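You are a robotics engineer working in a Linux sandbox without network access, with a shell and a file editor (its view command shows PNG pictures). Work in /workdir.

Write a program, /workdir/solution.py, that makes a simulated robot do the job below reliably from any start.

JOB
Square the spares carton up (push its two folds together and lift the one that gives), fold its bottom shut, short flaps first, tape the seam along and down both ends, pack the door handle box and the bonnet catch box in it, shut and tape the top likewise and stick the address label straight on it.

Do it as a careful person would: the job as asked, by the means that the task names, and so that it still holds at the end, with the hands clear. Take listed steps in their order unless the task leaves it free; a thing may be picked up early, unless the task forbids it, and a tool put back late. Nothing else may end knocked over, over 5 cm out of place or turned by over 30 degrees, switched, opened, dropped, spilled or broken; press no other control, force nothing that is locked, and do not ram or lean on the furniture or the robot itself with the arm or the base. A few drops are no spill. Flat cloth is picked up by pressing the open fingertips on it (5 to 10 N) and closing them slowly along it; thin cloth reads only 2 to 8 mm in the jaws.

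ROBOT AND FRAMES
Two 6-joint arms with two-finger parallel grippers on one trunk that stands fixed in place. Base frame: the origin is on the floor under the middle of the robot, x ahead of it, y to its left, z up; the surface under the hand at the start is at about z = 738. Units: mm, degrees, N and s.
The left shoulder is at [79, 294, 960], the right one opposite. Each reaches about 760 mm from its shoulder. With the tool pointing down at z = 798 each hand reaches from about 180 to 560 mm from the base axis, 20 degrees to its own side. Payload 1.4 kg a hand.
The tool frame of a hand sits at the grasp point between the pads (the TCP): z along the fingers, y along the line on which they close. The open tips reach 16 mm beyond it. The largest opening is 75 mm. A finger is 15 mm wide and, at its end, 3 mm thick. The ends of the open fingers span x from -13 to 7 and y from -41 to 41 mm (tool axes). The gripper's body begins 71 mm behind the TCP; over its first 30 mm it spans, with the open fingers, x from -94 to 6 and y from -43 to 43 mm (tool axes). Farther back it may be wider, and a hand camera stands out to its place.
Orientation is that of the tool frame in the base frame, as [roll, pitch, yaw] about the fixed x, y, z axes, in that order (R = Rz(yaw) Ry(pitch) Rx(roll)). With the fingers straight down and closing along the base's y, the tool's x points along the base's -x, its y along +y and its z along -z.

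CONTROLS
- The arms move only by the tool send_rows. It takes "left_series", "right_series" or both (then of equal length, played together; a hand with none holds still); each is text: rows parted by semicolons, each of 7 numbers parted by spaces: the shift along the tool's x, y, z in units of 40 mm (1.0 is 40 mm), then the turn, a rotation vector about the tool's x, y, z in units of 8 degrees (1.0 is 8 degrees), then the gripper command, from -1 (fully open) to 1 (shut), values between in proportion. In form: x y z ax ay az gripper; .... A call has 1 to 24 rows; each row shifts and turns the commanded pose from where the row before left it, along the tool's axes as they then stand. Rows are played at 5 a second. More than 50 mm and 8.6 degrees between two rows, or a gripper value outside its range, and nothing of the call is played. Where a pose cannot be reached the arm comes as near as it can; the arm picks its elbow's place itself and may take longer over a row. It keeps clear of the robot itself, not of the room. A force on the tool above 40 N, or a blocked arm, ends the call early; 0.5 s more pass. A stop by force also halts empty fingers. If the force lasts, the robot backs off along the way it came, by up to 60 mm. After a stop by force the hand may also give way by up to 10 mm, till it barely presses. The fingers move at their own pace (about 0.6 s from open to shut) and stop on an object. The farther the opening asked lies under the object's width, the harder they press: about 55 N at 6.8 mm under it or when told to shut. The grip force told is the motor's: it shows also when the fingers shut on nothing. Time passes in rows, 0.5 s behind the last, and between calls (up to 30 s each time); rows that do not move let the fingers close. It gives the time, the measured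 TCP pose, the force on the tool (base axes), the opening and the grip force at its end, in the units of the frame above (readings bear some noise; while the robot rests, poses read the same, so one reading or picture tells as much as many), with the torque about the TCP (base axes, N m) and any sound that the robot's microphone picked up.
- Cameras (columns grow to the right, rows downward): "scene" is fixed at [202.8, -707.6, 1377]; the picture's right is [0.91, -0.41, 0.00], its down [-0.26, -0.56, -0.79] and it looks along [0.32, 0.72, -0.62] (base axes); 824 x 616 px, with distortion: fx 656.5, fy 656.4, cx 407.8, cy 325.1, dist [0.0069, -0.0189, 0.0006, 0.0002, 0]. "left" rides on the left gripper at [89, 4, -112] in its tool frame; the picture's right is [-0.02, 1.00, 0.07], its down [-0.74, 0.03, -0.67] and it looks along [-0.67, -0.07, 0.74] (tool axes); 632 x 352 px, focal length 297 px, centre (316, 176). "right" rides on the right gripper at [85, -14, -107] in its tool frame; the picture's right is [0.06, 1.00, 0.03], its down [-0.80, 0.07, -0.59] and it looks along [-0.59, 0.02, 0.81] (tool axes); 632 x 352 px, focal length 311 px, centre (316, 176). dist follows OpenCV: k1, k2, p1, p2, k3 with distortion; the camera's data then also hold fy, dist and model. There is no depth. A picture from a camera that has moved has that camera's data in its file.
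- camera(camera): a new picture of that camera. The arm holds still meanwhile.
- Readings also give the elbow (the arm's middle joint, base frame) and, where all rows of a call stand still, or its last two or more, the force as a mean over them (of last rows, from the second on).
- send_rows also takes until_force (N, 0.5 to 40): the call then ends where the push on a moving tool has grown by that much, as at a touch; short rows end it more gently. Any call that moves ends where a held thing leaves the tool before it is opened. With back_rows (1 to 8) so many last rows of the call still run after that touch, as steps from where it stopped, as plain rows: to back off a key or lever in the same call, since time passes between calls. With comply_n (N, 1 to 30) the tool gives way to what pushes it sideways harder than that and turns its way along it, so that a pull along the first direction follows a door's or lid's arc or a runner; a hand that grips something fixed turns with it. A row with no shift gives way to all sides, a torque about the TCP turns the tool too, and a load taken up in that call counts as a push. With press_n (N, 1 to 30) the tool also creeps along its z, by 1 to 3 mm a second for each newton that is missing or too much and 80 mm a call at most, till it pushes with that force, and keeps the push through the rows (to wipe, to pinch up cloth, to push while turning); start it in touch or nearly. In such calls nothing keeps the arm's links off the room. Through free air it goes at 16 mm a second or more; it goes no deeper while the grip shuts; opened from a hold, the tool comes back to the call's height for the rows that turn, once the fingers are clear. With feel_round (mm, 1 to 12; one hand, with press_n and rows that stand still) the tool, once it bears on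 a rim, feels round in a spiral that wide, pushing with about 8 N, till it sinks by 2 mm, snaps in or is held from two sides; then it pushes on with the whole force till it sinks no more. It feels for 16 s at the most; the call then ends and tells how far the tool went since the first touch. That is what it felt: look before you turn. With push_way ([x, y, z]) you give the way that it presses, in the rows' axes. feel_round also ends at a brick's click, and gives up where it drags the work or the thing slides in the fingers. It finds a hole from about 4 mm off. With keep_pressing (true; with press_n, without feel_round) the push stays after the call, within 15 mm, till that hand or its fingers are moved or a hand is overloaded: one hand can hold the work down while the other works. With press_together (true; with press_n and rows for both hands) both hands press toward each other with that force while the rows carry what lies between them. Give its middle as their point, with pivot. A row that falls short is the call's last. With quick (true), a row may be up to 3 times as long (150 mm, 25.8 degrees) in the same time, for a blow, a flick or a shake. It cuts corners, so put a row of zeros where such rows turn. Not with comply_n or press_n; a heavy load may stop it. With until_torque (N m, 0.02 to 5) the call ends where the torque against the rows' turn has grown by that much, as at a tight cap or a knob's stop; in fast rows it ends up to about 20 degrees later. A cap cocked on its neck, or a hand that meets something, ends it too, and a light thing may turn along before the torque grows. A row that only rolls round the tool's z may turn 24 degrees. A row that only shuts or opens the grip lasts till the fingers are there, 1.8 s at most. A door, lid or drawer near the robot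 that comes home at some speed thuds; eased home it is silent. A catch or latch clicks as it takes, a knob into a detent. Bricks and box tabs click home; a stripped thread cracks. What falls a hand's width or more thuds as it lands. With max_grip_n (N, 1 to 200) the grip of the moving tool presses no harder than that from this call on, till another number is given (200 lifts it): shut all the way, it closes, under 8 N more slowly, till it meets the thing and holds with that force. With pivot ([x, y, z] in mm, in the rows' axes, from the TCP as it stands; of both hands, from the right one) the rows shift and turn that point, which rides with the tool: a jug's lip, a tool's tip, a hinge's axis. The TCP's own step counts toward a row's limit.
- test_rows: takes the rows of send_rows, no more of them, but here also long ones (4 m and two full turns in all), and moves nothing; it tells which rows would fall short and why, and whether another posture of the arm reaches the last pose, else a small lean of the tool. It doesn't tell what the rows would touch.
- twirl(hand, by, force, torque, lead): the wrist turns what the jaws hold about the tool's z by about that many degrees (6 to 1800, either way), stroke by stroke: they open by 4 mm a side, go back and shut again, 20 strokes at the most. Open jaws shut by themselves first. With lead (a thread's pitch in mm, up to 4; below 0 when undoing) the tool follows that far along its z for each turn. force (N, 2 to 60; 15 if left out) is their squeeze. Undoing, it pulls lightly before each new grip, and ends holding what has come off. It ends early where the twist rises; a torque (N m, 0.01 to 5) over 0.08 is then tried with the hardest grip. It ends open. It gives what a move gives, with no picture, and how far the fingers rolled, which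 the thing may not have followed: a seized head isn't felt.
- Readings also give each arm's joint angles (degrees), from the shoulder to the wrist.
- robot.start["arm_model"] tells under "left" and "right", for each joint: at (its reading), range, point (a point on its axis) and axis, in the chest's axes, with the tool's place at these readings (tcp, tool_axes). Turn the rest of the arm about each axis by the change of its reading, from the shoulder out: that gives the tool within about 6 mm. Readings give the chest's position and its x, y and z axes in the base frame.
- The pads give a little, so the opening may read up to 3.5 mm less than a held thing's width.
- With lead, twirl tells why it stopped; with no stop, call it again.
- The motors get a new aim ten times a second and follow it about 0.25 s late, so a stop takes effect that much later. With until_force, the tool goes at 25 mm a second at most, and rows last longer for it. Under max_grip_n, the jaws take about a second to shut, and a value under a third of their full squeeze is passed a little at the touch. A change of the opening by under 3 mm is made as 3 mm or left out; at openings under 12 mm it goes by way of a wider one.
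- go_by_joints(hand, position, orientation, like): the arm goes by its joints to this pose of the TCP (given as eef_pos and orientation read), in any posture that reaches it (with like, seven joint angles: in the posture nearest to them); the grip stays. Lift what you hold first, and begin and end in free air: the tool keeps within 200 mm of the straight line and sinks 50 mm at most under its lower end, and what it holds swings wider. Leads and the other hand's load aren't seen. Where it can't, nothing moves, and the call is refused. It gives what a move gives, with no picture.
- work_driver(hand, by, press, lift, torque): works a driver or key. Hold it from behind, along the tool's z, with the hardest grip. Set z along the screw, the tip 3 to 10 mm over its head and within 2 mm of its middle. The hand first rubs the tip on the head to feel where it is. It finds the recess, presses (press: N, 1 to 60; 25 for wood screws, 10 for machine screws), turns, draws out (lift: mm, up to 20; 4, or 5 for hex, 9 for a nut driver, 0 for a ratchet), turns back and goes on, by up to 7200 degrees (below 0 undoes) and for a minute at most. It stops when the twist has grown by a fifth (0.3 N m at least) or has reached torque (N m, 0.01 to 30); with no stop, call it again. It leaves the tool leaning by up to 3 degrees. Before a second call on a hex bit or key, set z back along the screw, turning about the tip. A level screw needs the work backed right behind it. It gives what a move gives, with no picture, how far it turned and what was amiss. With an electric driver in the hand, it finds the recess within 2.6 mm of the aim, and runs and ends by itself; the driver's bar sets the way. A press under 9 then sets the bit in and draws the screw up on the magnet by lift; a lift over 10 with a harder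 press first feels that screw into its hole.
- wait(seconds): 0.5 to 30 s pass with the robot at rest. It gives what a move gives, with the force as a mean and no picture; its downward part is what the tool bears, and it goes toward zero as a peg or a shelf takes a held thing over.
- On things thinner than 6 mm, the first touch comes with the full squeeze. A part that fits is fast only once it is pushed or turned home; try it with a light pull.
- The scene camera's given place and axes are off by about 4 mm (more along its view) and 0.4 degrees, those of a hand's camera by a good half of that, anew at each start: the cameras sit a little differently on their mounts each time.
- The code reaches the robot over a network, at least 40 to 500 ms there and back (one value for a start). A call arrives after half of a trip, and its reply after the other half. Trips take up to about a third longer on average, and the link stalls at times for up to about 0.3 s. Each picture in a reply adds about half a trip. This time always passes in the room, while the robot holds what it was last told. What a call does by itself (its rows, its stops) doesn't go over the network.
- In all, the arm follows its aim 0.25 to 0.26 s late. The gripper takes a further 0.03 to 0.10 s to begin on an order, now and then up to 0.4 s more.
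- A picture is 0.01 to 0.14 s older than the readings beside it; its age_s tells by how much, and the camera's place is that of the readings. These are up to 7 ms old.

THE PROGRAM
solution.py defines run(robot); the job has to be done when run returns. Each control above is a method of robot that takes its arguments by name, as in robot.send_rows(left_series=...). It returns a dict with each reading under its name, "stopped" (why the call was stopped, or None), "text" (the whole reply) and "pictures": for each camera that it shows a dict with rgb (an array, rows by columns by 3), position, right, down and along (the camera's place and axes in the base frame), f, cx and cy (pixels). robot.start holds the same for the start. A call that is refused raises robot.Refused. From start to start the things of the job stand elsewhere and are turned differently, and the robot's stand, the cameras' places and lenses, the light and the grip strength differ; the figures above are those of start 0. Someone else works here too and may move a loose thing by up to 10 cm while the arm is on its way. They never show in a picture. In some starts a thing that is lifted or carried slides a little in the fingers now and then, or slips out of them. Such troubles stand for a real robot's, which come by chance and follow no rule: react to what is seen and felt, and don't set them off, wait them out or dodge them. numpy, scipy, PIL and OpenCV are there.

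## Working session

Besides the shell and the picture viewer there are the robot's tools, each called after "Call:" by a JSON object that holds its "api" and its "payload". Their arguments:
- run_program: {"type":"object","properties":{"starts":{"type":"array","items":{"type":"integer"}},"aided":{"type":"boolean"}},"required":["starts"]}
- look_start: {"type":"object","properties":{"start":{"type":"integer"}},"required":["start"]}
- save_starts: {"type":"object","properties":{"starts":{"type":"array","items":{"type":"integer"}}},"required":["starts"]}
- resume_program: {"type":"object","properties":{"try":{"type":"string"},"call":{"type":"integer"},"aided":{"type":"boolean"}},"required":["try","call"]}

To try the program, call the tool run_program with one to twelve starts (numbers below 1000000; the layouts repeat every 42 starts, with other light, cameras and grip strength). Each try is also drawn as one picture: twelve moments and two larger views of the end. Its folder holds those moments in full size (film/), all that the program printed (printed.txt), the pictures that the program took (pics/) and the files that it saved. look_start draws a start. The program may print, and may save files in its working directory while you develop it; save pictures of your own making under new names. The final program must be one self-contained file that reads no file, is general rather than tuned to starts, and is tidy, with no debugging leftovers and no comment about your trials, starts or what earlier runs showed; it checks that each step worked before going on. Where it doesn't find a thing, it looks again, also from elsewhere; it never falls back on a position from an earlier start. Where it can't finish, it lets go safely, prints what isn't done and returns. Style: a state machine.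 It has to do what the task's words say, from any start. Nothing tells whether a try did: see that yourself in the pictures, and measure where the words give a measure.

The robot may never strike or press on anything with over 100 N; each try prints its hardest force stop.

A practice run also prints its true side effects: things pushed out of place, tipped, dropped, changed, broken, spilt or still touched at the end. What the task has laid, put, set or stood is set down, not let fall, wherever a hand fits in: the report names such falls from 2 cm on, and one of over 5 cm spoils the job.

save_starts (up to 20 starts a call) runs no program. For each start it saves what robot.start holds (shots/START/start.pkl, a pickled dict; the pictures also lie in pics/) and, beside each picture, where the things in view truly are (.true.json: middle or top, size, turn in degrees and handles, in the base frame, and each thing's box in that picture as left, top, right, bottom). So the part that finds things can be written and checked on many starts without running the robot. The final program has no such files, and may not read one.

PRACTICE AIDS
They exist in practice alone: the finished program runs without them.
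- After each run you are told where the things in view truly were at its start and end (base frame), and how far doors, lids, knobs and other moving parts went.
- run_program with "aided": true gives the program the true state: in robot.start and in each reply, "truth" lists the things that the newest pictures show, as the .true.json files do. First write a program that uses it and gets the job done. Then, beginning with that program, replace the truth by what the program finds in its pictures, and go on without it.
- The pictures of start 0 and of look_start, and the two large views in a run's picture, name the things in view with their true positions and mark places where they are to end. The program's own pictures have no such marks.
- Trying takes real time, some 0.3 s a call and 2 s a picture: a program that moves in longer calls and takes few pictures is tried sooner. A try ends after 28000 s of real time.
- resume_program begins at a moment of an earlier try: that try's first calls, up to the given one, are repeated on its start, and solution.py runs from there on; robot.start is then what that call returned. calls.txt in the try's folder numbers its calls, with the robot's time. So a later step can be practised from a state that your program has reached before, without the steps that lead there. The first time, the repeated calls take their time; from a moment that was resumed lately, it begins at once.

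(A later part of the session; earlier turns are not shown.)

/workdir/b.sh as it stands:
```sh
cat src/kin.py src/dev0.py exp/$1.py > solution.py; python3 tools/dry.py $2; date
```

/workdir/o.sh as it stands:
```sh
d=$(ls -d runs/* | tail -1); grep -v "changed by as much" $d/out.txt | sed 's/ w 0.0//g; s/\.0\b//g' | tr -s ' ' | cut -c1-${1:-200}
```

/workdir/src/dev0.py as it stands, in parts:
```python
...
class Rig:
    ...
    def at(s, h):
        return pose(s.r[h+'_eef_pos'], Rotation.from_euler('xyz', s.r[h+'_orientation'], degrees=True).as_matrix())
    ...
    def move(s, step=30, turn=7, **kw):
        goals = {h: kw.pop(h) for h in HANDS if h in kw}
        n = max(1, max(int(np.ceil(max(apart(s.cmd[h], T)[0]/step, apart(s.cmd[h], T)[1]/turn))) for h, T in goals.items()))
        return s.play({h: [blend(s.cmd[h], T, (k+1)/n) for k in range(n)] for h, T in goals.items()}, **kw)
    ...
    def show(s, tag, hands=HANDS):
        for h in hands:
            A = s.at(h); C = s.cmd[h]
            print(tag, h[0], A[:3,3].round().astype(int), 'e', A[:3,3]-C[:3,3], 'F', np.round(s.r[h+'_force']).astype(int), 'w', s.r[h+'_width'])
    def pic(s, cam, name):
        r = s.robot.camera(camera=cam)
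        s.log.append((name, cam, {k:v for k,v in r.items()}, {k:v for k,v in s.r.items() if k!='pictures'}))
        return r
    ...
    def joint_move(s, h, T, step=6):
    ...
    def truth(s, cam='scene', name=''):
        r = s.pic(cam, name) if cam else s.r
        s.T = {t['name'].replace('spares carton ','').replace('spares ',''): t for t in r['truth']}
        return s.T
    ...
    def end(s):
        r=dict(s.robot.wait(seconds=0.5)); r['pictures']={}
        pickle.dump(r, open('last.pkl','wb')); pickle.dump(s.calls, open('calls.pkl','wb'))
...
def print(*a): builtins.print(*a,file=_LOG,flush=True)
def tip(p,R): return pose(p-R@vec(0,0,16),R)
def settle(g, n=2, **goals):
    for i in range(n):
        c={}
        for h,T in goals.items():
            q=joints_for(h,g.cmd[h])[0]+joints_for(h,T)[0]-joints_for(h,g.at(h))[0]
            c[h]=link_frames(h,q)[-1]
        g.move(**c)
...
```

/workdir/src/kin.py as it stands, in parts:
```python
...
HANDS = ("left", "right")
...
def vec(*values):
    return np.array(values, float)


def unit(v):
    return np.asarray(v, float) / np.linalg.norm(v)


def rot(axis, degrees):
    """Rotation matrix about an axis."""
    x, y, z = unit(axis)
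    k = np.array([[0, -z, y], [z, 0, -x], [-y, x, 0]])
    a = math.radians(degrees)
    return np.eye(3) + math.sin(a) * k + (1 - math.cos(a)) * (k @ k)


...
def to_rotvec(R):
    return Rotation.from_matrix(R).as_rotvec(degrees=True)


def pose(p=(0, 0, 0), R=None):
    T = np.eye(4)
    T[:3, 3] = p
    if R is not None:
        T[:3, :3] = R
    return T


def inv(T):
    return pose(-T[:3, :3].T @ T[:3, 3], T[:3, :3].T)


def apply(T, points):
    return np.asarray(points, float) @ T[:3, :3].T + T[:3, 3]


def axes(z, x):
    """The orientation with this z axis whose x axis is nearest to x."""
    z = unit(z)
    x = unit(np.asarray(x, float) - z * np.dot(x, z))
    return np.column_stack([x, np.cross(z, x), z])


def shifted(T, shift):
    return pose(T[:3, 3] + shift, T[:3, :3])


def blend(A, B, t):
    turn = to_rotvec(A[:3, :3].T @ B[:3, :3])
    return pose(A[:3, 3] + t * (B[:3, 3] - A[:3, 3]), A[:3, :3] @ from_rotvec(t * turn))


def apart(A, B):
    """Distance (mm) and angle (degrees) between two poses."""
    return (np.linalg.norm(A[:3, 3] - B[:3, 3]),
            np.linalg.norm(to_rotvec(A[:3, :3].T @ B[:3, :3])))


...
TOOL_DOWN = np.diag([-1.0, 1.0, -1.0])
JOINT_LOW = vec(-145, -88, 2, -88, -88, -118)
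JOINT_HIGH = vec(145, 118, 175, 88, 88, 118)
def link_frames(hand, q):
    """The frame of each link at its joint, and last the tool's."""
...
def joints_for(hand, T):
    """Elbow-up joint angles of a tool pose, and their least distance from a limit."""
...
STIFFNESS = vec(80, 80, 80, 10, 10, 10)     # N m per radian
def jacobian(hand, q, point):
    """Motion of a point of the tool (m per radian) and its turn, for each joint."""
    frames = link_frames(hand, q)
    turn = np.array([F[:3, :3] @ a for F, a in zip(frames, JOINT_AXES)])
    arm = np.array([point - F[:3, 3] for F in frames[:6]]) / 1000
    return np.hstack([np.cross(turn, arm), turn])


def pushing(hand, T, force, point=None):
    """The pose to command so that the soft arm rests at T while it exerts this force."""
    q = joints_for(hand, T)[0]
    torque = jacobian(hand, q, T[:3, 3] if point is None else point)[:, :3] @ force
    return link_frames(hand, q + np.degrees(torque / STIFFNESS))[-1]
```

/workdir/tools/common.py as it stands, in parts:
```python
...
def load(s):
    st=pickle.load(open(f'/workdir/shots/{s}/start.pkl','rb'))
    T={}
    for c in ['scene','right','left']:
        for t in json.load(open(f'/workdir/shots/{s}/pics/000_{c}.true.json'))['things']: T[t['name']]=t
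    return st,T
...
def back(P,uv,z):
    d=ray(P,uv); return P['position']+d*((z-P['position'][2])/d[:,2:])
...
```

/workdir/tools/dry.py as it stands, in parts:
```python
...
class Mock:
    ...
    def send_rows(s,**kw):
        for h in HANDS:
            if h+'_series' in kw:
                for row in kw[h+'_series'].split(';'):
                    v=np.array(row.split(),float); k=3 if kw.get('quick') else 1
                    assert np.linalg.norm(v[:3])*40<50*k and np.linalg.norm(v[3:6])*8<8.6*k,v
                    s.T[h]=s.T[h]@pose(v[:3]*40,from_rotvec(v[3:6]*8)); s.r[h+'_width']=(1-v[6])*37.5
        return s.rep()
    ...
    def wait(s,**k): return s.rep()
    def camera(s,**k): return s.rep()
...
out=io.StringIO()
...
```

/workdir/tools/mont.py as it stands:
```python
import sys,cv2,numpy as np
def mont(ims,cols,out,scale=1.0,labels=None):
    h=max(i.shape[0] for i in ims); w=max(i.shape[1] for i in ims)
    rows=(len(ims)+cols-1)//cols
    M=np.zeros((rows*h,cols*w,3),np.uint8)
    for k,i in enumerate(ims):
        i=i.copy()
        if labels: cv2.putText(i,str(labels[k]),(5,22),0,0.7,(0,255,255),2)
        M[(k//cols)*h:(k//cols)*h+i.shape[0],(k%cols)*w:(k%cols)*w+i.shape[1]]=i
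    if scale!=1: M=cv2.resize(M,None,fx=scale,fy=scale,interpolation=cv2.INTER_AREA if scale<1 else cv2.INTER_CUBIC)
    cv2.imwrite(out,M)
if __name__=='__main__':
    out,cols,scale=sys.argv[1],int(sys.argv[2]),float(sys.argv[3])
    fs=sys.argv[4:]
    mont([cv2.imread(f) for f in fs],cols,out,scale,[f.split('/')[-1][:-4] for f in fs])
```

```bash
cd /workdir && sh o.sh
```

```text
1.4, 28.1, 46.5, 21.5]
right_elbow: [143.9, -312.1, 1216]
left joints allow a turn about the tool's z of: [170, -60]
right joints allow a turn about the tool's z of: [100, -140]
chest position: [-0.1, 0.1, 959.9]
chest axes: [[1, 0, 0.0001], [0, 1, -0.0002], [-0.0001, 0.0002, 1]]
start carton [401, -162, 745] -99 3 lw=117.7
held30 carton [401, -164, 745] -99 2 lw=117.8
held l [416 -37 758] e [-0.1 0. 0. ] F [2 4 2]
held r [ 385 -217 894] e [-0.2 0.5 -0.2] F [0 0 5]
sync l [416 -36 758] e [0.4 1.1 0. ] F [0 2 2]
sync r [ 386 -216 897] e [0.7 1.3 2.2] F [-1 -1 2]
sync carton [401, -164, 745] -99 2 lw=117.8
rel30 carton [401, -163, 740] -99 0 lw=106.5
 r [ 383 -240 903] e [ 2.5 6.7 11.9] F [0 0 2]
rel60 carton [401, -163, 740] -99 0 lw=96.3
 r [ 380 -267 907] e [ 4.6 9.3 18.5] F [0 1 5]
rel90 carton [401, -163, 740] -99 0 lw=84.8
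 r [ 377 -297 907] e [ 5.9 8.9 21.5] F [0 0 7]
rel120 carton [401, -163, 740] -99 0 lw=71
 r [ 371 -330 899] e [ 5.2 5.8 16.9] F [-1 -2 6]
rel150 carton [401, -162, 740] -99 0 lw=57.3
 r [ 363 -363 883] e [1.4 2.7 3.4] F [0 1 0]
rel180 carton [401, -162, 740] -99 0 lw=57.3
 r [ 357 -393 876] e [0.9 2.2 0.1] F [-1 0 0]
free30 carton [401, -162, 740] -99 0 lw=57.3
again150 carton [401, -162, 740] -99 0 lw=57.3
 r [ 361 -365 878] e [-0.5 0.1 -1.7] F [1 1 0]
again120 carton [401, -162, 740] -99 0 lw=65.3
 r [ 366 -337 880] e [ 0. -1.3 -2.1] F [0 0 0]
again90 carton [404, -148, 740] -100 0 lw=72.2
 r [ 371 -308 883] e [-0.1 -1.4 -2.3] F [1 0 0]
again60 carton [404, -148, 741] -100 0 lw=85.5
 r [ 376 -278 887] e [ 0.4 -1.7 -1.5] F [ 1 -2 0]
again30 carton [401, -148, 741] -101 0 lw=98.3
 r [ 381 -249 890] e [ 0.5 -2.4 -1.1] F [ 1 -1 1]
again0 carton [400, -161, 744] -101 2 lw=114.7
 r [ 386 -223 893] e [ 1.2 -6. -1.6] F [ 0 -2 1]
rel carton [401, -149, 740] -101 0 lw=69.3
ontop carton [401, -149, 740] -101 0 lw=65.8
 r [ 384 -206 898] e [-1.4 -5.9 7.6] F [-1 -2 4]
roll70 carton [402, -149, 740] -101 0 lw=65.7
 r [ 384 -206 898] e [-1.8 -7.3 7. ] F [-1 -1 4]
roll90 carton [403, -144, 740] -101 0 lw=66.2
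 r [ 395 -149 901] e [-0.8 -0.8 0.9] F [ 0 -1 0]
roll110 carton [407, -136, 740] -101 0 lw=66.4
 r [ 405 -104 899] e [-0.5 -6.7 8.2] F [-2 -1 2]
roll130 carton [425, -74, 740] -99 0 lbf=1.5 lw=47.6
 r [415 -66 873] e [ 0.5 -12.7 8. ] F [-1 0 2]
roll150 carton [425, -70, 740] -98 0 lbf=1.6 lw=45.7
 r [421 -22 828] e [ 0.8 -1.4 2.8] F [-1 -1 0]
roll170 carton [425, -70, 740] -98 0 lbf=1.5 lw=26.6
 r [426 -4 785] e [ 2.5 -0.9 9.1] F [-1 -1 0]
rel carton [424, -72, 740] -98 0 lbf=1.5 lw=39.1
free20 carton [424, -72, 740] -98 0 lbf=1.5 lw=39.1
```

```bash
cd /workdir
cat > exp/e7.py <<'E'

def gun(g,tag,cam=None):
    T=g.truth(cam,tag); t=T.get('blue tape gun')
    print(tag,'gun',t and (t['centre'],t['yaw'],t['tilt'],t['handles'],t['foot_top_z']),'pred',(g.at('right')@inv(G))[:3,3], [n for n in T if 'flap' not in n and 'wall' not in n and n not in KNOWN], [l for l in g.r['text'].split('\n') if not l.startswith(('left_','right_','chest','clock','left j','right j'))])
KNOWN=('carton','inside','door handle box','bonnet catch box','address label','label feeder','leaflet','blue tape gun')
TH=30
G=pose([-58,-17,2],rot(Y,-TH)@TOOL_DOWN)
ROLLER=vec(141,-50,0)
def work(p,phi,az=0):
    t=-(rot(Z,az)@X); hd=t*np.cos(np.radians(phi))+Z*np.sin(np.radians(phi))
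    R=axes(np.cross(Z,t),-hd)
    return pose(p-R@ROLLER,R)@G
def run(robot):
    g = Rig(robot)
    A=pose([487,-555,767],rot(Z,-15))@G
    g.grip['right']=60
    g.move(right=shifted(A,Z*150)); g.move(right=shifted(A,Z*50)); gun(g,'over','right')
    g.move(right=A,step=10); settle(g,1,right=A); g.show('at',['right'])
    g.grip['right']=0; g.move(right=g.cmd['right']); g.show('grip',['right']); gun(g,'grip','right')
    g.move(right=shifted(A,Z*200),step=12); g.show('lift',['right']); print(g.r['right_moment']); gun(g,'lift')
    g.grip['left']=0
    RL=axes(vec(0.4,-0.8,-1),-X); L=vec(400,-80,748)
    g.joint_move('right',work(vec(440,-250,830),60)); g.show('work',['right']); gun(g,'work','right')
    g.move(left=tip(L+Z*60,RL)); g.move(left=pushing('left',tip(L,RL),-Z*10),step=8); g.pic('left',''); gun(g,'w','scene')
    for z in (790,775,765,755,745):
        g.move(right=work(vec(440,-250,z),60),step=4); g.show('down%d'%z,['right']); gun(g,'')
    g.pic('left',''); g.pic('right','')
    for x in (410,380,350,320):
        g.move(right=work(vec(x,-250,745),60),step=5); g.show('x%d'%x,['right']); gun(g,'')
    g.pic('left',''); g.pic('right',''); gun(g,'','scene')
    for z in (775,800,830):
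        g.move(right=work(vec(320,-250,z),60),step=4); g.show('up%d'%z,['right']); gun(g,'')
    g.pic('left',''); g.pic('right',''); gun(g,'','scene')
    g.end()
E
sh b.sh e7 13
```

```text
dry ok 35 calls
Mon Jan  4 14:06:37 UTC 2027
```

Call:
{"api": "run_program", "payload": {"starts": [13], "aided": true}}

```text
start 13: the program ran to its end; ended at 47 s after 35 calls; force stops 0; side effects: parcel left is still touched; parcel gun is still touched; picture: runs/013_start13/film.png
truly, at the start (base frame, mm): spares carton middle [394.0, -155.0, 740.0], turned -100.0 degrees; door handle box middle [347.0, 103.0, 755.0], turned -130.0 degrees; spares carton inside top [350.0, -148.0, 817.0], turned -100.0 degrees; bonnet catch box middle [358.0, 258.0, 756.0], turned 29.0 degrees; address label middle [545.0, 205.0, 814.0], turned -101.0 degrees; spares carton left bottom flap middle [316.0, -111.0, 747.0], turned to 0.0 degrees (shut 90.0, open 0.0); spares carton front bottom flap middle [307.0, -140.0, 740.0], turned to 0.0 degrees (shut 90.0, open 0.0); label feeder middle [571.0, 199.0, 776.0], turned -101.0 degrees; spares carton left wall middle [399.0, -126.0, 747.0], turned to 2.0 degrees (shut 90.0, open 0.0); spares carton back bottom flap middle [281.0, -288.0, 749.0], turned to 0.0 degrees (shut 90.0, open 0.0); spares carton right bottom flap middle [280.0, -318.0, 743.0], turned to -0.0 degrees (shut 90.0, open 0.0); spares carton back wall middle [368.0, -303.0, 749.0], turned to 178.0 degrees (shut 90.0, open 0.0); spares carton left top flap middle [483.0, -140.0, 747.0], turned to 0.0 degrees (shut 90.0, open 0.0); spares carton front top flap middle [482.0, -171.0, 740.0], turned to 0.0 degrees (shut 90.0, open 0.0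); spares carton right wall middle [363.0, -333.0, 743.0], turned to 2.0 degrees (shut 90.0, open 0.0); spares carton back top flap middle [456.0, -318.0, 749.0], turned to 0.0 degrees (shut 90.0, open 0.0)
truly, at the end (base frame, mm): spares carton middle [399.0, -166.0, 740.0], turned -101.0 degrees; door handle box middle [347.0, 103.0, 755.0], turned -130.0 degrees; spares carton inside top [355.0, -158.0, 817.0], turned -101.0 degrees; bonnet catch box middle [358.0, 258.0, 756.0], turned 29.0 degrees; spares carton left wall middle [404.0, -136.0, 747.0], turned to 2.0 degrees (shut 90.0, open 0.0); blue tape gun middle [284.0, -247.0, 955.0], turned 1.0 degrees; spares carton left bottom flap middle [321.0, -120.0, 747.0], turned to 0.0 degrees (shut 90.0, open 0.0); spares carton front bottom flap middle [311.0, -149.0, 740.0], turned to 0.0 degrees (shut 90.0, open 0.0); spares carton left top flap middle [488.0, -152.0, 747.0], turned to 0.0 degrees (shut 90.0, open 0.0); spares carton back bottom flap middle [283.0, -296.0, 749.0], turned to 0.0 degrees (shut 90.0, open 0.0); spares carton back wall middle [371.0, -313.0, 749.0], turned to 178.0 degrees (shut 90.0, open 0.0); spares carton right bottom flap middle [281.0, -327.0, 743.0], turned to -0.0 degrees (shut 90.0, open 0.0); spares carton back top flap middle [458.0, -330.0, 749.0], turned to 0.5 degrees (shut 90.0, open 0.0); spares carton right wall middle [365.0, -343.0, 743.0], turned to 2.0 degrees (shut 90.0, open 0.0); leaflet middle [674.0, -136.0, 871.0], turned -93.0 degrees; spares carton right top flap middle [448.0, -359.0, 743.0], turned to -0.1 degrees (shut 90.0, open 0.0)
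truly, parts that move: spares carton left bottom flap turns from 90 (shut) to 0 (open) degrees: 0 at the start, 0 to 0 on the way, 0 at the end; spares carton front bottom flap turns from 90 (shut) to 0 (open) degrees: 0 at the start, 0 to 0 on the way, 0 at the end; spares carton left wall turns from 90 (shut) to 0 (open) degrees: 2 at the start, 2 to 2 on the way, 2 at the end; spares carton back bottom flap turns from 90 (shut) to 0 (open) degrees: 0 at the start, 0 to 0 on the way, 0 at the end; spares carton right bottom flap turns from 90 (shut) to 0 (open) degrees: -0 at the start, -0 to -0 on the way, -0 at the end; spares carton back wall turns from 90 (shut) to 0 (open) degrees: 178 at the start, 178 to 178 on the way, 178 at the end; spares carton left top flap turns from 90 (shut) to 0 (open) degrees: 0 at the start, 0 to 0 on the way, 0 at the end; spares carton front top flap turns from 90 (shut) to 0 (open) degrees: 0 at the start, 0 to 0 on the way, 0 at the end
```

```bash
cd /workdir && sh o.sh; cat > p.sh <<'E'
d=$(ls -d runs/* | tail -1); python3 - $d "$@" <<'P'
exec(open('tools/common.py').read())
fs=sorted(glob.glob(sys.argv[1]+'/pics/*.png'))
fs=[f for f in fs if not os.path.basename(f).startswith('000')]
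sel=eval('fs['+(sys.argv[2] if len(sys.argv)>2 else ':')+']')
ims=[cv2.imread(f) for f in sel]
ims=[cv2.resize(i,(471,352),interpolation=cv2.INTER_AREA) if i.shape[0]>400 else i for i in ims]
mont(ims,int(sys.argv[3]) if len(sys.argv)>3 else 3,'v/a.png',float(sys.argv[4]) if len(sys.argv)>4 else 1,[os.path.basename(f)[:-4] for f in sel])
P
E
sh p.sh
```

```text
over gun ([487, -555, 767], -15, 0, [[392, -548, 767]], [738, 796]) pred [ 487. -555.1 818.7] ['medium grille slat'] []
at r [ 427 -556 769] e [ 1.1 -0.1 1.7] F [ 2 -1 0] w 60.1
grip r [ 427 -556 770] e [ 1.4 -0.2 2.5] F [-1 -1 0] w 21.8
grip gun ([488, -551, 768], -13, 2, [[394, -546, 769]], [737, 800]) pred [ 487.4 -555.1 768.2] [] []
lift r [ 412 -548 944] e [-14.3 7.9 -25.3] F [ 0 0 -5] w 21.8
[0.04, 0.33, 0.02]
lift gun ([472, -544, 935], -13, 6, [[378, -539, 945]], [888, 981]) pred [ 472.3 -547.2 936.1] [] []
work r [ 365 -255 999] e [ -3.8 -2.9 -19.9] F [ 1 -1 -4] w 21.8
work gun ([405, -252, 946], -3, 86, [[345, -251, 1020]], [780, 1113]) pred [ 406.3 -254.6 954.5] [] []
w gun ([404, -252, 947], -3, 86, [[344, -251, 1021]], [781, 1113]) pred [ 406.3 -254.7 954.8] [] []
down790 r [ 365 -254 963] e [ -4.3 -2.4 -15.6] F [ 1 0 -3] w 21.8
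 gun ([405, -251, 912], -4, 86, [[344, -250, 985]], [746, 1078]) pred [ 406.4 -254.4 919.3] [] []
down775 r [ 368 -253 959] e [-1.6 -1. -4.7] F [0 0 0] w 21.8
 gun ([409, -248, 910], 0, 87, [[346, -249, 981]], [746, 1075]) pred [ 410.8 -251.8 916.9] [] []
down765 r [ 370 -252 956] e [ 0.6 -0.3 2.6] F [-1 -1 1] w 21.8
 gun ([413, -246, 909], 2, 89, [[347, -249, 978]], [746, 1072]) pred [ 414.1 -250.4 915.4] [] []
down755 r [ 373 -252 953] e [3.5 0.2 9.3] F [-2 0 3] w 21.8
 gun ([417, -245, 908], 3, 90, [[349, -249, 974]], [746, 1069]) pred [ 418.2 -249.2 913.5] [] []
down745 r [ 375 -253 949] e [ 6.3 -0.8 14.9] F [-1 0 4] w 21.8
 gun ([422, -245, 906], 4, 91, [[351, -249, 969]], [746, 1066]) pred [ 422.5 -249.7 910.9] [] []
x410 r [ 350 -254 944] e [11.2 -1.7 10.4] F [2 0 2] w 21.8
 gun ([398, -244, 904], 4, 90, [[325, -249, 964]], [746, 1061]) pred [ 399. -250.9 908.4] [] []
x380 r [ 321 -253 944] e [11.7 -1.1 10.3] F [ 1 -2 3] w 21.8
 gun ([368, -245, 904], 4, 90, [[295, -250, 964]], [746, 1061]) pred [ 369.6 -250.5 908.5] [] []
x350 r [ 293 -254 944] e [13.8 -2.2 9.7] F [ 1 -1 3] w 21.8
 gun ([340, -245, 903], 4, 90, [[267, -250, 963]], [746, 1061]) pred [ 341.8 -252.2 907.9] [] []
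x320 r [ 264 -254 943] e [15.1 -2.3 9.5] F [ 0 -1 4] w 21.8
 gun ([311, -246, 903], 3, 90, [[237, -250, 963]], [746, 1061]) pred [ 313.1 -252.9 907.8] [] []
 gun ([311, -246, 903], 3, 90, [[237, -250, 963]], [746, 1061]) pred [ 313.1 -252.9 907.8] [] []
up775 r [ 248 -251 958] e [-0.6 0.7 -6.1] F [ 1 0 -2] w 21.8
 gun ([289, -244, 910], 3, 89, [[224, -248, 979]], [746, 1073]) pred [ 292.4 -249.5 916.2] [] []
up800 r [ 245 -251 976] e [ -4.2 0.7 -12.7] F [ 1 0 -4] w 21.8
 gun ([284, -246, 926], 1, 87, [[221, -248, 998]], [761, 1091]) pred [ 287.7 -249.9 933.4] [] []
up830 r [ 245 -252 1005] e [ -3.8 -0.4 -13.7] F [ 0 -1 -4] w 21.8
 gun ([284, -247, 955], 1, 87, [[221, -250, 1026]], [790, 1120]) pred [ 287.8 -251. 962.2] [] []
 gun ([284, -247, 955], 1, 87, [[221, -250, 1026]], [790, 1120]) pred [ 287.8 -251. 962.2] [] []
```

View /workdir/v/a.png

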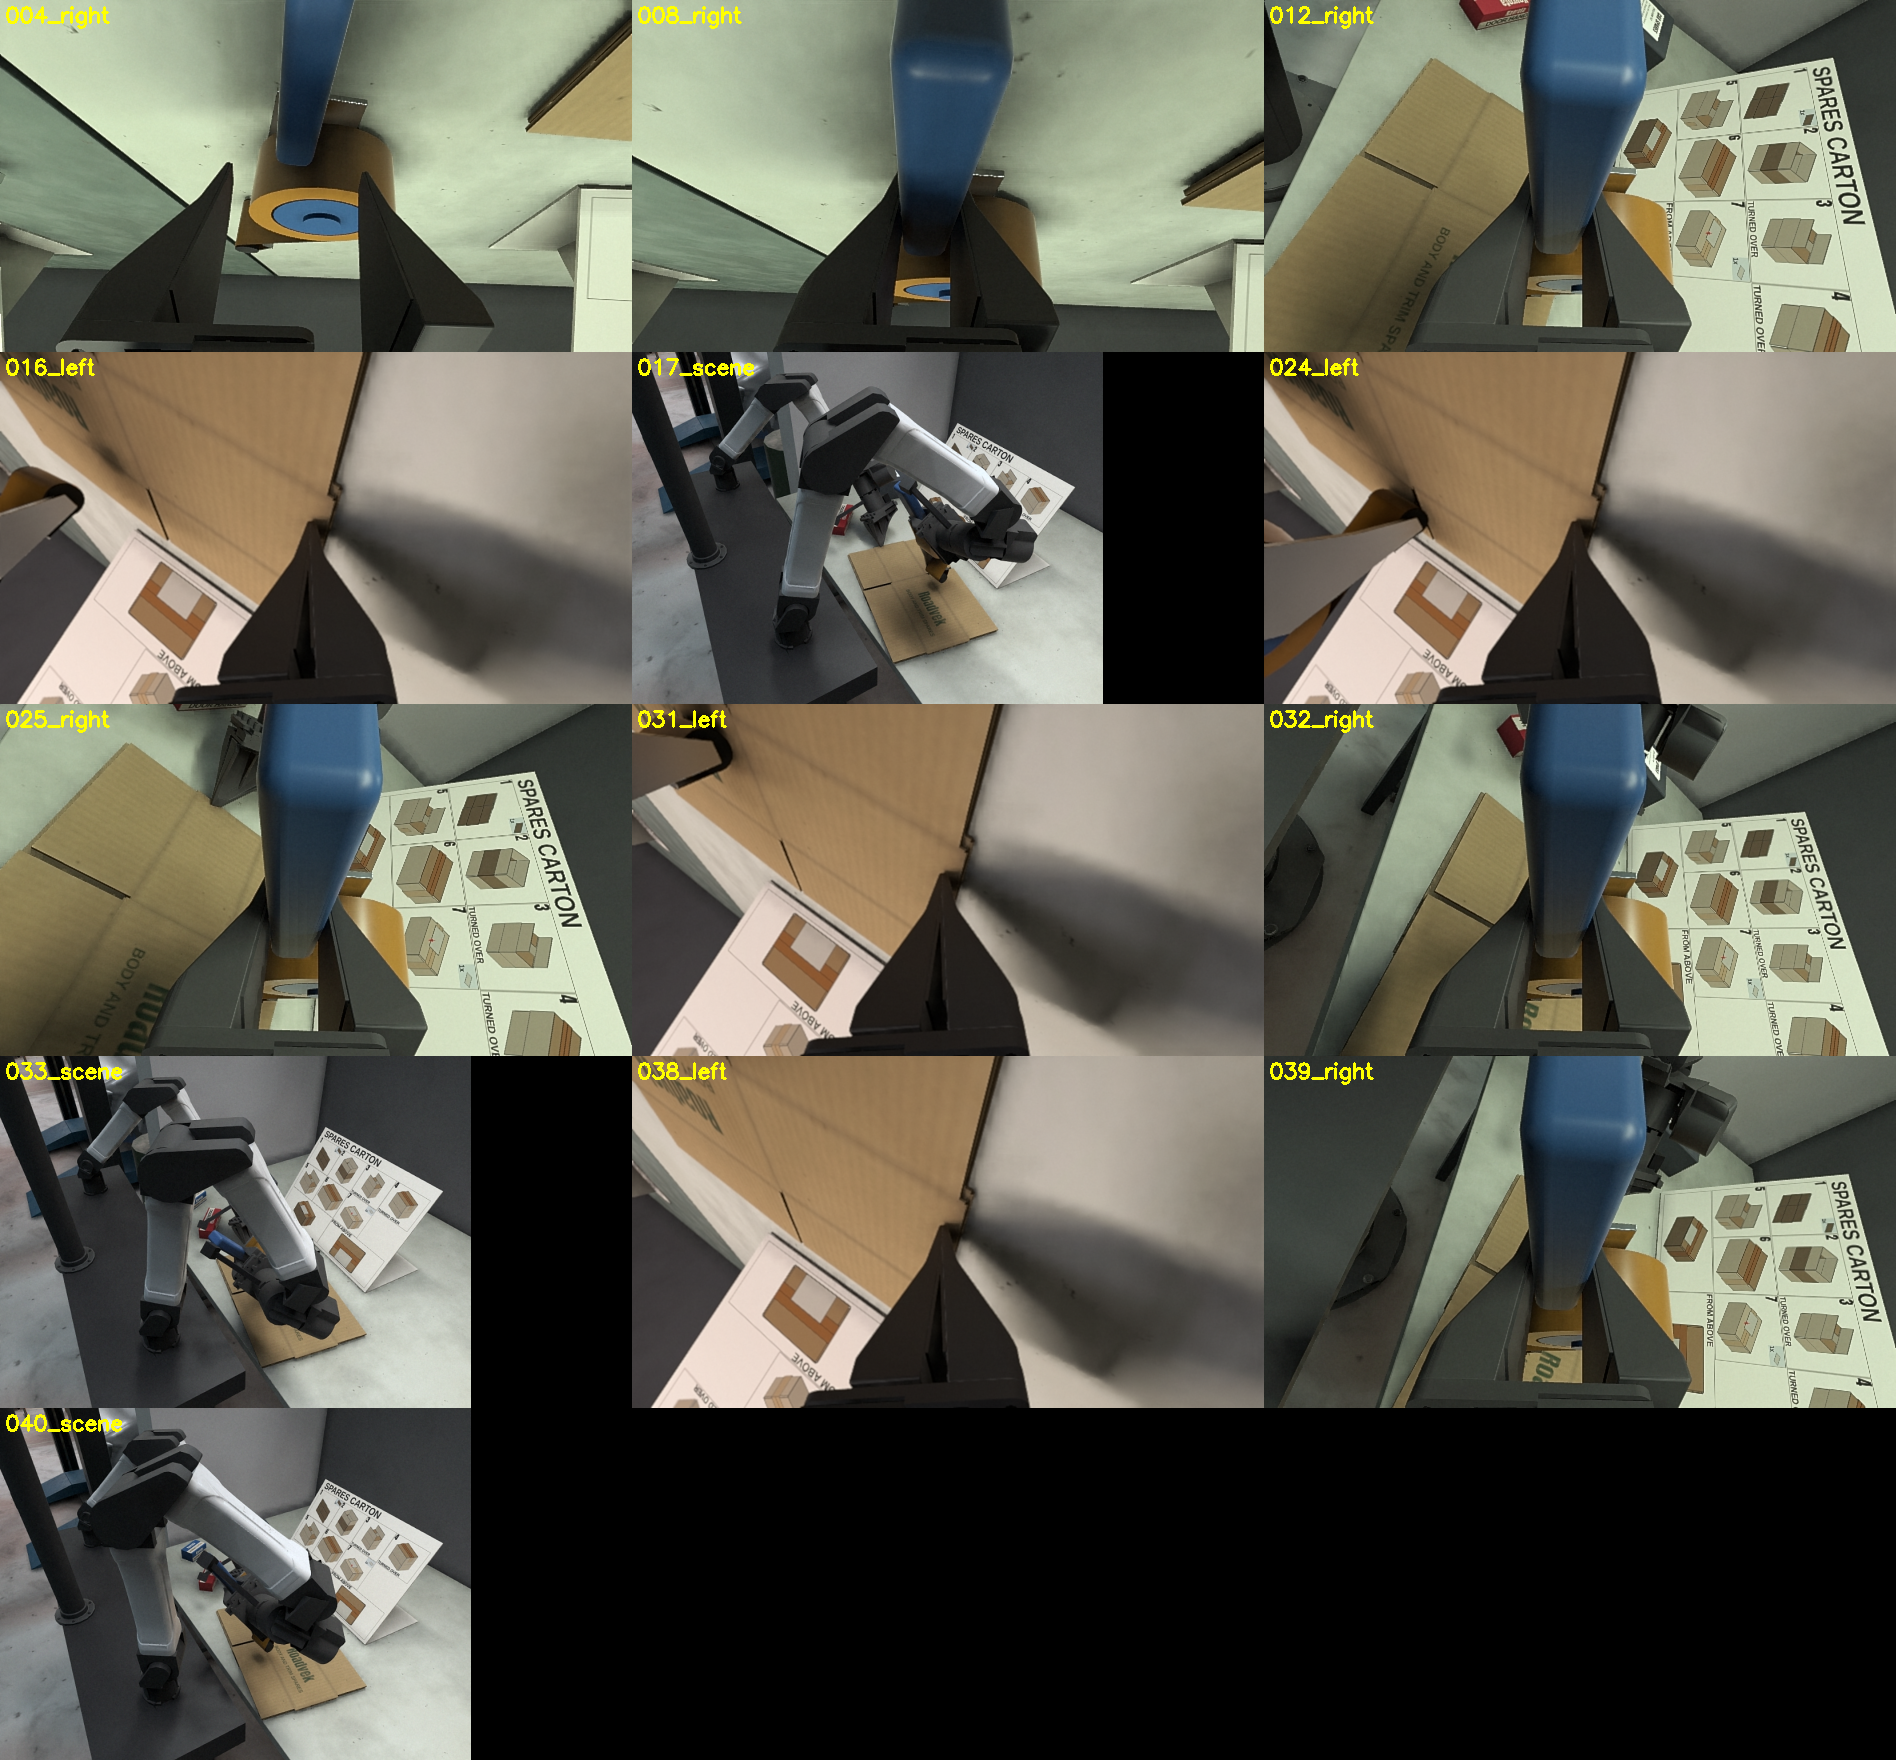

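```bash
cd /workdir
cat > src/dev1.py <<'E'

import pickle, builtins
np.set_printoptions(precision=1, suppress=True, linewidth=170)
_LOG=open('out.txt','w')
def print(*a): builtins.print(*a,file=_LOG,flush=True)
TIP=vec(-3,0,16)
def tip(p,R): return pose(p-R@TIP,R)
NOF=np.zeros(3)
class Rig:
    def __init__(s, robot, sync=False):
        s.robot = robot; s.r = robot.start
        s.cmd = {h: s.at(h) for h in HANDS}
        s.aim = dict(s.cmd); s.force={h:NOF for h in HANDS}; s.point={h:TIP for h in HANDS}; s.load={h:None for h in HANDS}
        s.grip = {h: (s.r[h+'_width'] if s.r[h+'_grasp_force']<5 else 0) for h in HANDS}
        s.calls=[]; s.extra=set()
    def restore(s, st):
        for k in ('cmd','aim','force','point'): setattr(s,k,{h:np.array(v) for h,v in st[k].items()})
        s.grip=st['grip']; s.load=st['load']
    def dump(s):
        d={k:{h:np.round(v,6).tolist() for h,v in getattr(s,k).items()} for k in ('cmd','aim','force','point')}
        d['grip']=dict(s.grip); d['load']=dict(s.load); return d
    def at(s, h):
        return pose(s.r[h+'_eef_pos'], Rotation.from_euler('xyz', s.r[h+'_orientation'], degrees=True).as_matrix())
    def command(s,h,T,F):
        q,m=joints_for(h,T); assert m>-0.5,(h,T[:3,3],q,m)
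        tq=jacobian(h,q,apply(T,s.point[h]))[:,:3]@F
        if s.load[h]: tq=tq+jacobian(h,q,apply(T,s.load[h][1]))[:,2]*s.load[h][0]
        q=np.clip(q+np.degrees(tq/STIFFNESS),JOINT_LOW+0.3,JOINT_HIGH-0.3); q[2]=max(q[2],22)
        return q
    def path(s, step=25, turn=6, **kw):
        ways={h:[(s.aim[h],s.force[h])]+[w if isinstance(w,tuple) else (w,NOF) for w in kw.pop(h)] for h in HANDS if h in kw}
        N=max(len(w) for w in ways.values())
        rows={h:[] for h in ways}; last=dict(s.cmd)
        for i in range(N-1):
            seg={h:(w[min(i,len(w)-1)],w[min(i+1,len(w)-1)]) for h,w in ways.items()}
            n=max(1,max(int(np.ceil(max(apart(a[0],b[0])[0]/step,apart(a[0],b[0])[1]/turn,np.linalg.norm(a[1]-b[1])/2))) for a,b in seg.values()))
            while True:
                out={h:[] for h in ways}
                for h,(a,b) in seg.items():
                    P=pose(s.point[h])
                    for k in range(1,n+1):
                        T=blend(a[0]@P,b[0]@P,k/n)@inv(P); F=a[1]+(b[1]-a[1])*k/n
                        out[h].append((link_frames(h,s.command(h,T,F))[-1],T,F))
                if all(apart(a,b[0])[0]<48 and apart(a,b[0])[1]<8.4 for h in ways for a,b in zip([last[h]]+[o[0] for o in out[h]],out[h])): break
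                n+=1+n//3; assert n<300
            for h in ways: rows[h]+=out[h]; last[h]=out[h][-1][0]
        return s.play(rows,**kw)
    def go(s,**kw):
        return s.path(**{k:([v] if k in HANDS else v) for k,v in kw.items()})
    def swing(s,**goals):
        n=1
        Q={h:(joints_for(h,s.aim[h])[0],joints_for(h,T)[0]) for h,T in goals.items()}
        for h,T in goals.items(): assert joints_for(h,T)[1]>0,(h,joints_for(h,T))
        while True:
            P={h:[link_frames(h,a+(b-a)*k/n)[-1] for k in range(n+1)] for h,(a,b) in Q.items()}
            if all(apart(a,b)[0]<30 and apart(a,b)[1]<7 for p in P.values() for a,b in zip(p,p[1:])): break
            n+=1
        return s.path(step=40,turn=8,**{h:p[1:] for h,p in P.items()})
    def play(s, rows, **kw):
        n = max(len(p) for p in rows.values())
        for i in range(0, n, 24):
            args = {}
            for h, p in rows.items():
                text = []
                for T,A,F in p[i:i+24]:
                    D = inv(s.cmd[h]) @ T
                    v = list(D[:3,3]/40) + list(to_rotvec(D[:3,:3])/8) + [float(np.clip(1-2*s.grip[h]/75,-1,1))]
                    text.append(' '.join('%.5f' % x for x in v))
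                    s.cmd[h],s.aim[h],s.force[h] = T,A,F
                args[h+'_series'] = ';'.join(text)
            s.r = s.robot.send_rows(**args, **kw)
            stop=s.r['stopped']
            for l in s.r['text'].split('\n'):
                if not l.startswith(('left_','right_','chest','clock','left j','right j','stopped','stops so','hardest')): print('  !',l)
            if stop:
                print('STOP', stop[:120])
                for h in rows: s.cmd[h]=s.aim[h]=s.at(h); s.force[h]=NOF
            s.calls.append((s.dump(), {k:v for k,v in s.r.items() if k!='pictures'}))
            if stop: return False
        return True
    def jaws(s,**w):
        s.grip.update(w); return s.go(**{h:(s.aim[h],s.force[h]) for h in w})
    def show(s, tag, hands=HANDS):
        print(tag,'t',s.r['clock'],*[x for h in hands for x in (h[0], apply(s.at(h),s.point[h]).round().astype(int), 'e', (apply(s.at(h),s.point[h])-apply(s.aim[h],s.point[h])).round().astype(int), 'F', np.round(s.r[h+'_force']).astype(int))])
    def pic(s, *cams):
        for cam in cams: r = s.robot.camera(camera=cam)
        return r
    def truth(s, cam=None):
        r = s.pic(cam) if cam else s.r
        s.T = {t['name'].replace('spares carton ','').replace('spares ',''): t for t in r['truth']}
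        return s.T
    def state(s, tag, cam=None):
        T = s.truth(cam)
        c = T.get('carton', {})
        print(tag, 't',s.r['clock'], 'C', c.get('centre'), c.get('yaw'), c.get('tilt'), ' '.join('%s=%.0f' % (''.join(w[0] for w in n.split()), t['now']) for n, t in sorted(T.items()) if abs(t.get('now',0))>1.5 and (n not in ('back wall','right wall') or 'left wall' not in T)))
    def end(s):
        s.r=s.robot.wait(seconds=0.5)
        s.calls.append((s.dump(), {k:v for k,v in s.r.items() if k!='pictures'}))
        pickle.dump(s.calls, open('calls.pkl','wb'))
def cframe(g):
    """Centre of the tube, axes u (length), w (to top), n; and wall angle."""
    T=g.T
    wall=[n for n in ('left wall','right wall','back wall') if n in T][0]
    w=-unit(T[wall]['axis']); th=T[wall]['now'] if wall!='back wall' else 180-T[wall]['now']
    u=sum(sg*unit(T[n]['axis']) for n,sg in (('back bottom flap',1),('back top flap',-1),('front bottom flap',-1),('front top flap',1)) if n in T)
    R=axes(np.cross(u,w),u); d=R@vec(np.cos(np.radians(th)),0,np.sin(np.radians(th)))*75; a=R[:,0]*105
    c=np.mean([vec(*T[n]['pivot'])-o for n,o in (('left wall',-a+d),('right wall',a-d),('back wall',a+d)) if n in T],0)
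    return pose(c,R),th
def cs(a): return np.cos(np.radians(a))
def sn(a): return np.sin(np.radians(a))
def run(robot):
    g=Rig(robot)
    if RESTORE: g.restore(RESTORE)
    try: main(g)
    finally: g.end()
E
cat > b.sh <<'E'
# sh b.sh EXP START   |   sh b.sh EXP RUNNUM CLOCK  (resume)
python3 - "$@" <<'P'
import sys,pickle,glob,os
a=sys.argv; st=None; arg=a[2]
if len(a)>3:
    d=glob.glob('runs/%03d_*'%int(a[2]))[0]
    C=pickle.load(open(d+'/calls.pkl','rb'))
    st,r=min(C,key=lambda c:abs(c[1]['clock']-float(a[3])))
    L=[l.split() for l in open(d+'/calls.txt') if 'camera' not in l]
    n=min(L,key=lambda l:abs(float(l[1])-r['clock']))
    print('resume',d[5:],'call',n,r['clock'])
    r['pictures']={}; pickle.dump(r,open('/tmp/s.pkl','wb')); arg='/tmp/s.pkl'
src=open('src/kin.py').read()+open('src/dev1.py').read()+'RESTORE=%r\n'%(st,)+''.join(open('exp/%s.py'%e).read() for e in a[1].split(','))
open('solution.py','w').write(src)
os.system('python3 tools/dry.py '+arg+'; date')
P
E
cat > exp/e8.py <<'E'

def square(g):
    g.grip={'left':0,'right':0}
    T=g.truth('scene'); c=T['carton']; zt=c['foot_top_z'][0]
    F=pose(c['centre'][:2]+[zt],rot(Z,c['yaw'])); u=F[:3,0]; w=F[:3,1]
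    zl=-Z+u*1.1+w*0.3; zr=-Z-u*0.8+w*0.2
    RL=axes(zl, np.cross(zl,Z)); RR=axes(zr, -np.cross(zr,Z))
    L=apply(F,vec(-122,0,0)); R=apply(F,vec(272,0,0))
    g.go(left=tip(L+Z*60,RL),right=tip(R+Z*60,RR))
    g.go(left=tip(L+Z*20,RL),right=tip(R+Z*20,RR))
    g.go(left=tip(L-Z*25,RL),until_force=6,step=4)
    g.go(right=tip(R-Z*25,RR),until_force=6,step=4)
    zl=g.at('left')[2,3]-tip(L,RL)[2,3]; zr=g.at('right')[2,3]-tip(R,RR)[2,3]
    print(zl,zr)
    L+=Z*zl; R+=Z*(zr+9)
    g.go(left=tip(L+u*8,RL),right=tip(R-u*8,RR))
    L+=u*22; R-=u*22
    def at(a,f,fz=0):
        p=apply(F,vec(100+150*cs(a),0,zr+2+150*sn(a))); d=unit(p-L)
        return (tip(L,RL),u*f),(tip(p,RR),-u*f-Z*fz)
    g.go(left=(tip(L,RL),u*8),right=(tip(R,RR),-u*8),step=4)
    for seq in ([(8,10),(9,14)],[(15,12),(25,7),(40,4),(55,3),(70,3),(85,3)],[(100,2,1),(112,1,3)]):
        W=[at(*x) for x in seq]
        g.path(left=[x[0] for x in W],right=[x[1] for x in W],step=8); g.show(seq[-1]); g.state('')
    g.go(right=at(112,0,4)[1])
    g.path(left=[tip(L,RL),tip(L-u*30+Z*15,RL),tip(L-u*120+Z*110,RL)],step=15); g.state('left away'); g.show('')
    for a in (125,140):
        g.go(right=at(a,0,3)[1],step=8); g.state(a); g.show('',['right'])
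    for k in range(2):
        g.path(right=[at(a,0,3)[1] for a in (125,112,125,140)],step=10); g.state('cycle')
    g.path(right=[at(a,0,f)[1] for a,f in ((125,2),(110,1),(100,0))],step=10); g.state('back')
    g.go(right=shifted(g.aim['right'],Z*30+u*80)); g.state('free','scene')
def trunnion(F,psi,beta,gap,side):
    """F: carton frame with x = u; pitch psi about u from straight down."""
    u=unit(F[:3,0]*vec(1,1,0)); w=np.cross(Z,u); d=-Z*cs(psi)+w*sn(psi); i=u*side
    return tip(F[:3,3]-i*(108.4+gap),axes(i*cs(beta)+d*sn(beta),i*sn(beta)-d*cs(beta)))
def flip(g,z1,lift,p0=80,p1=-10,dst=None):
    F,th=cframe(g); u=unit(F[:3,0]*vec(1,1,0))
    S={'left':1,'right':-1}
    def both(F,psi,gap,f=0): return {h:(trunnion(F,psi,35,gap,s),u*s*f) for h,s in S.items()}
    g.swing(**{h:v[0] for h,v in both(shifted(F,Z*80),p0,60).items()})
    g.go(**both(F,p0,30)); g.go(**both(F,p0,3),step=8); g.go(**both(F,p0,3,6)); g.show('press'); g.state('press','scene')
    E=pose(list(F[:2,3] if dst is None else dst)+[z1],F[:3,:3])
    W=[both(shifted(blend(F,E,t),Z*lift*l),p0+(p1-p0)*t,3,6) for t,l in ((0,.7),(.25,1),(.5,1),(.75,1),(1,.5))]
    g.path(**{h:[x[h] for x in W] for h in HANDS},step=12,turn=4); g.show('turned'); g.state('turned','scene')
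    g.go(**both(E,p1,3,6),step=5); g.state('down')
    g.go(**both(E,p1,3,0)); g.go(**both(E,p1,50,0),step=12); g.state('free','scene')
def main(g):
    square(g)
    g.grip={'left':70,'right':70}
    flip(g,738+127,55,dst=(420,-150))
E
sh b.sh e8 13
```

```text
    g.go(**both(F,p0,30)); g.go(**both(F,p0,3),step=8); g.go(**both(F,p0,3,6)); g.show('press'); g.state('press','scene')
    ~~~~^^^^^^^^^^^^^^^^^
  File "/workdir/solution.py", line 193, in go
    return s.path(**{k:([v] if k in HANDS else v) for k,v in kw.items()})
           ~~~~~~^^^^^^^^^^^^^^^^^^^^^^^^^^^^^^^^^^^^^^^^^^^^^^^^^^^^^^^^
  File "/workdir/solution.py", line 187, in path
    out[h].append((link_frames(h,s.command(h,T,F))[-1],T,F))
                                 ~~~~~~~~~^^^^^^^
  File "/workdir/solution.py", line 169, in command
    q,m=joints_for(h,T); assert m>-0.5,(h,T[:3,3],q,m)
                                ^^^^^^
AssertionError: ('left', array([399. , -57.1, 806.8]), array([-31.4,  63.9, 122.8, -89.8, -33.6, -94.4]), np.float64(-1.8182803741908913))

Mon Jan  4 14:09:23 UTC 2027
```

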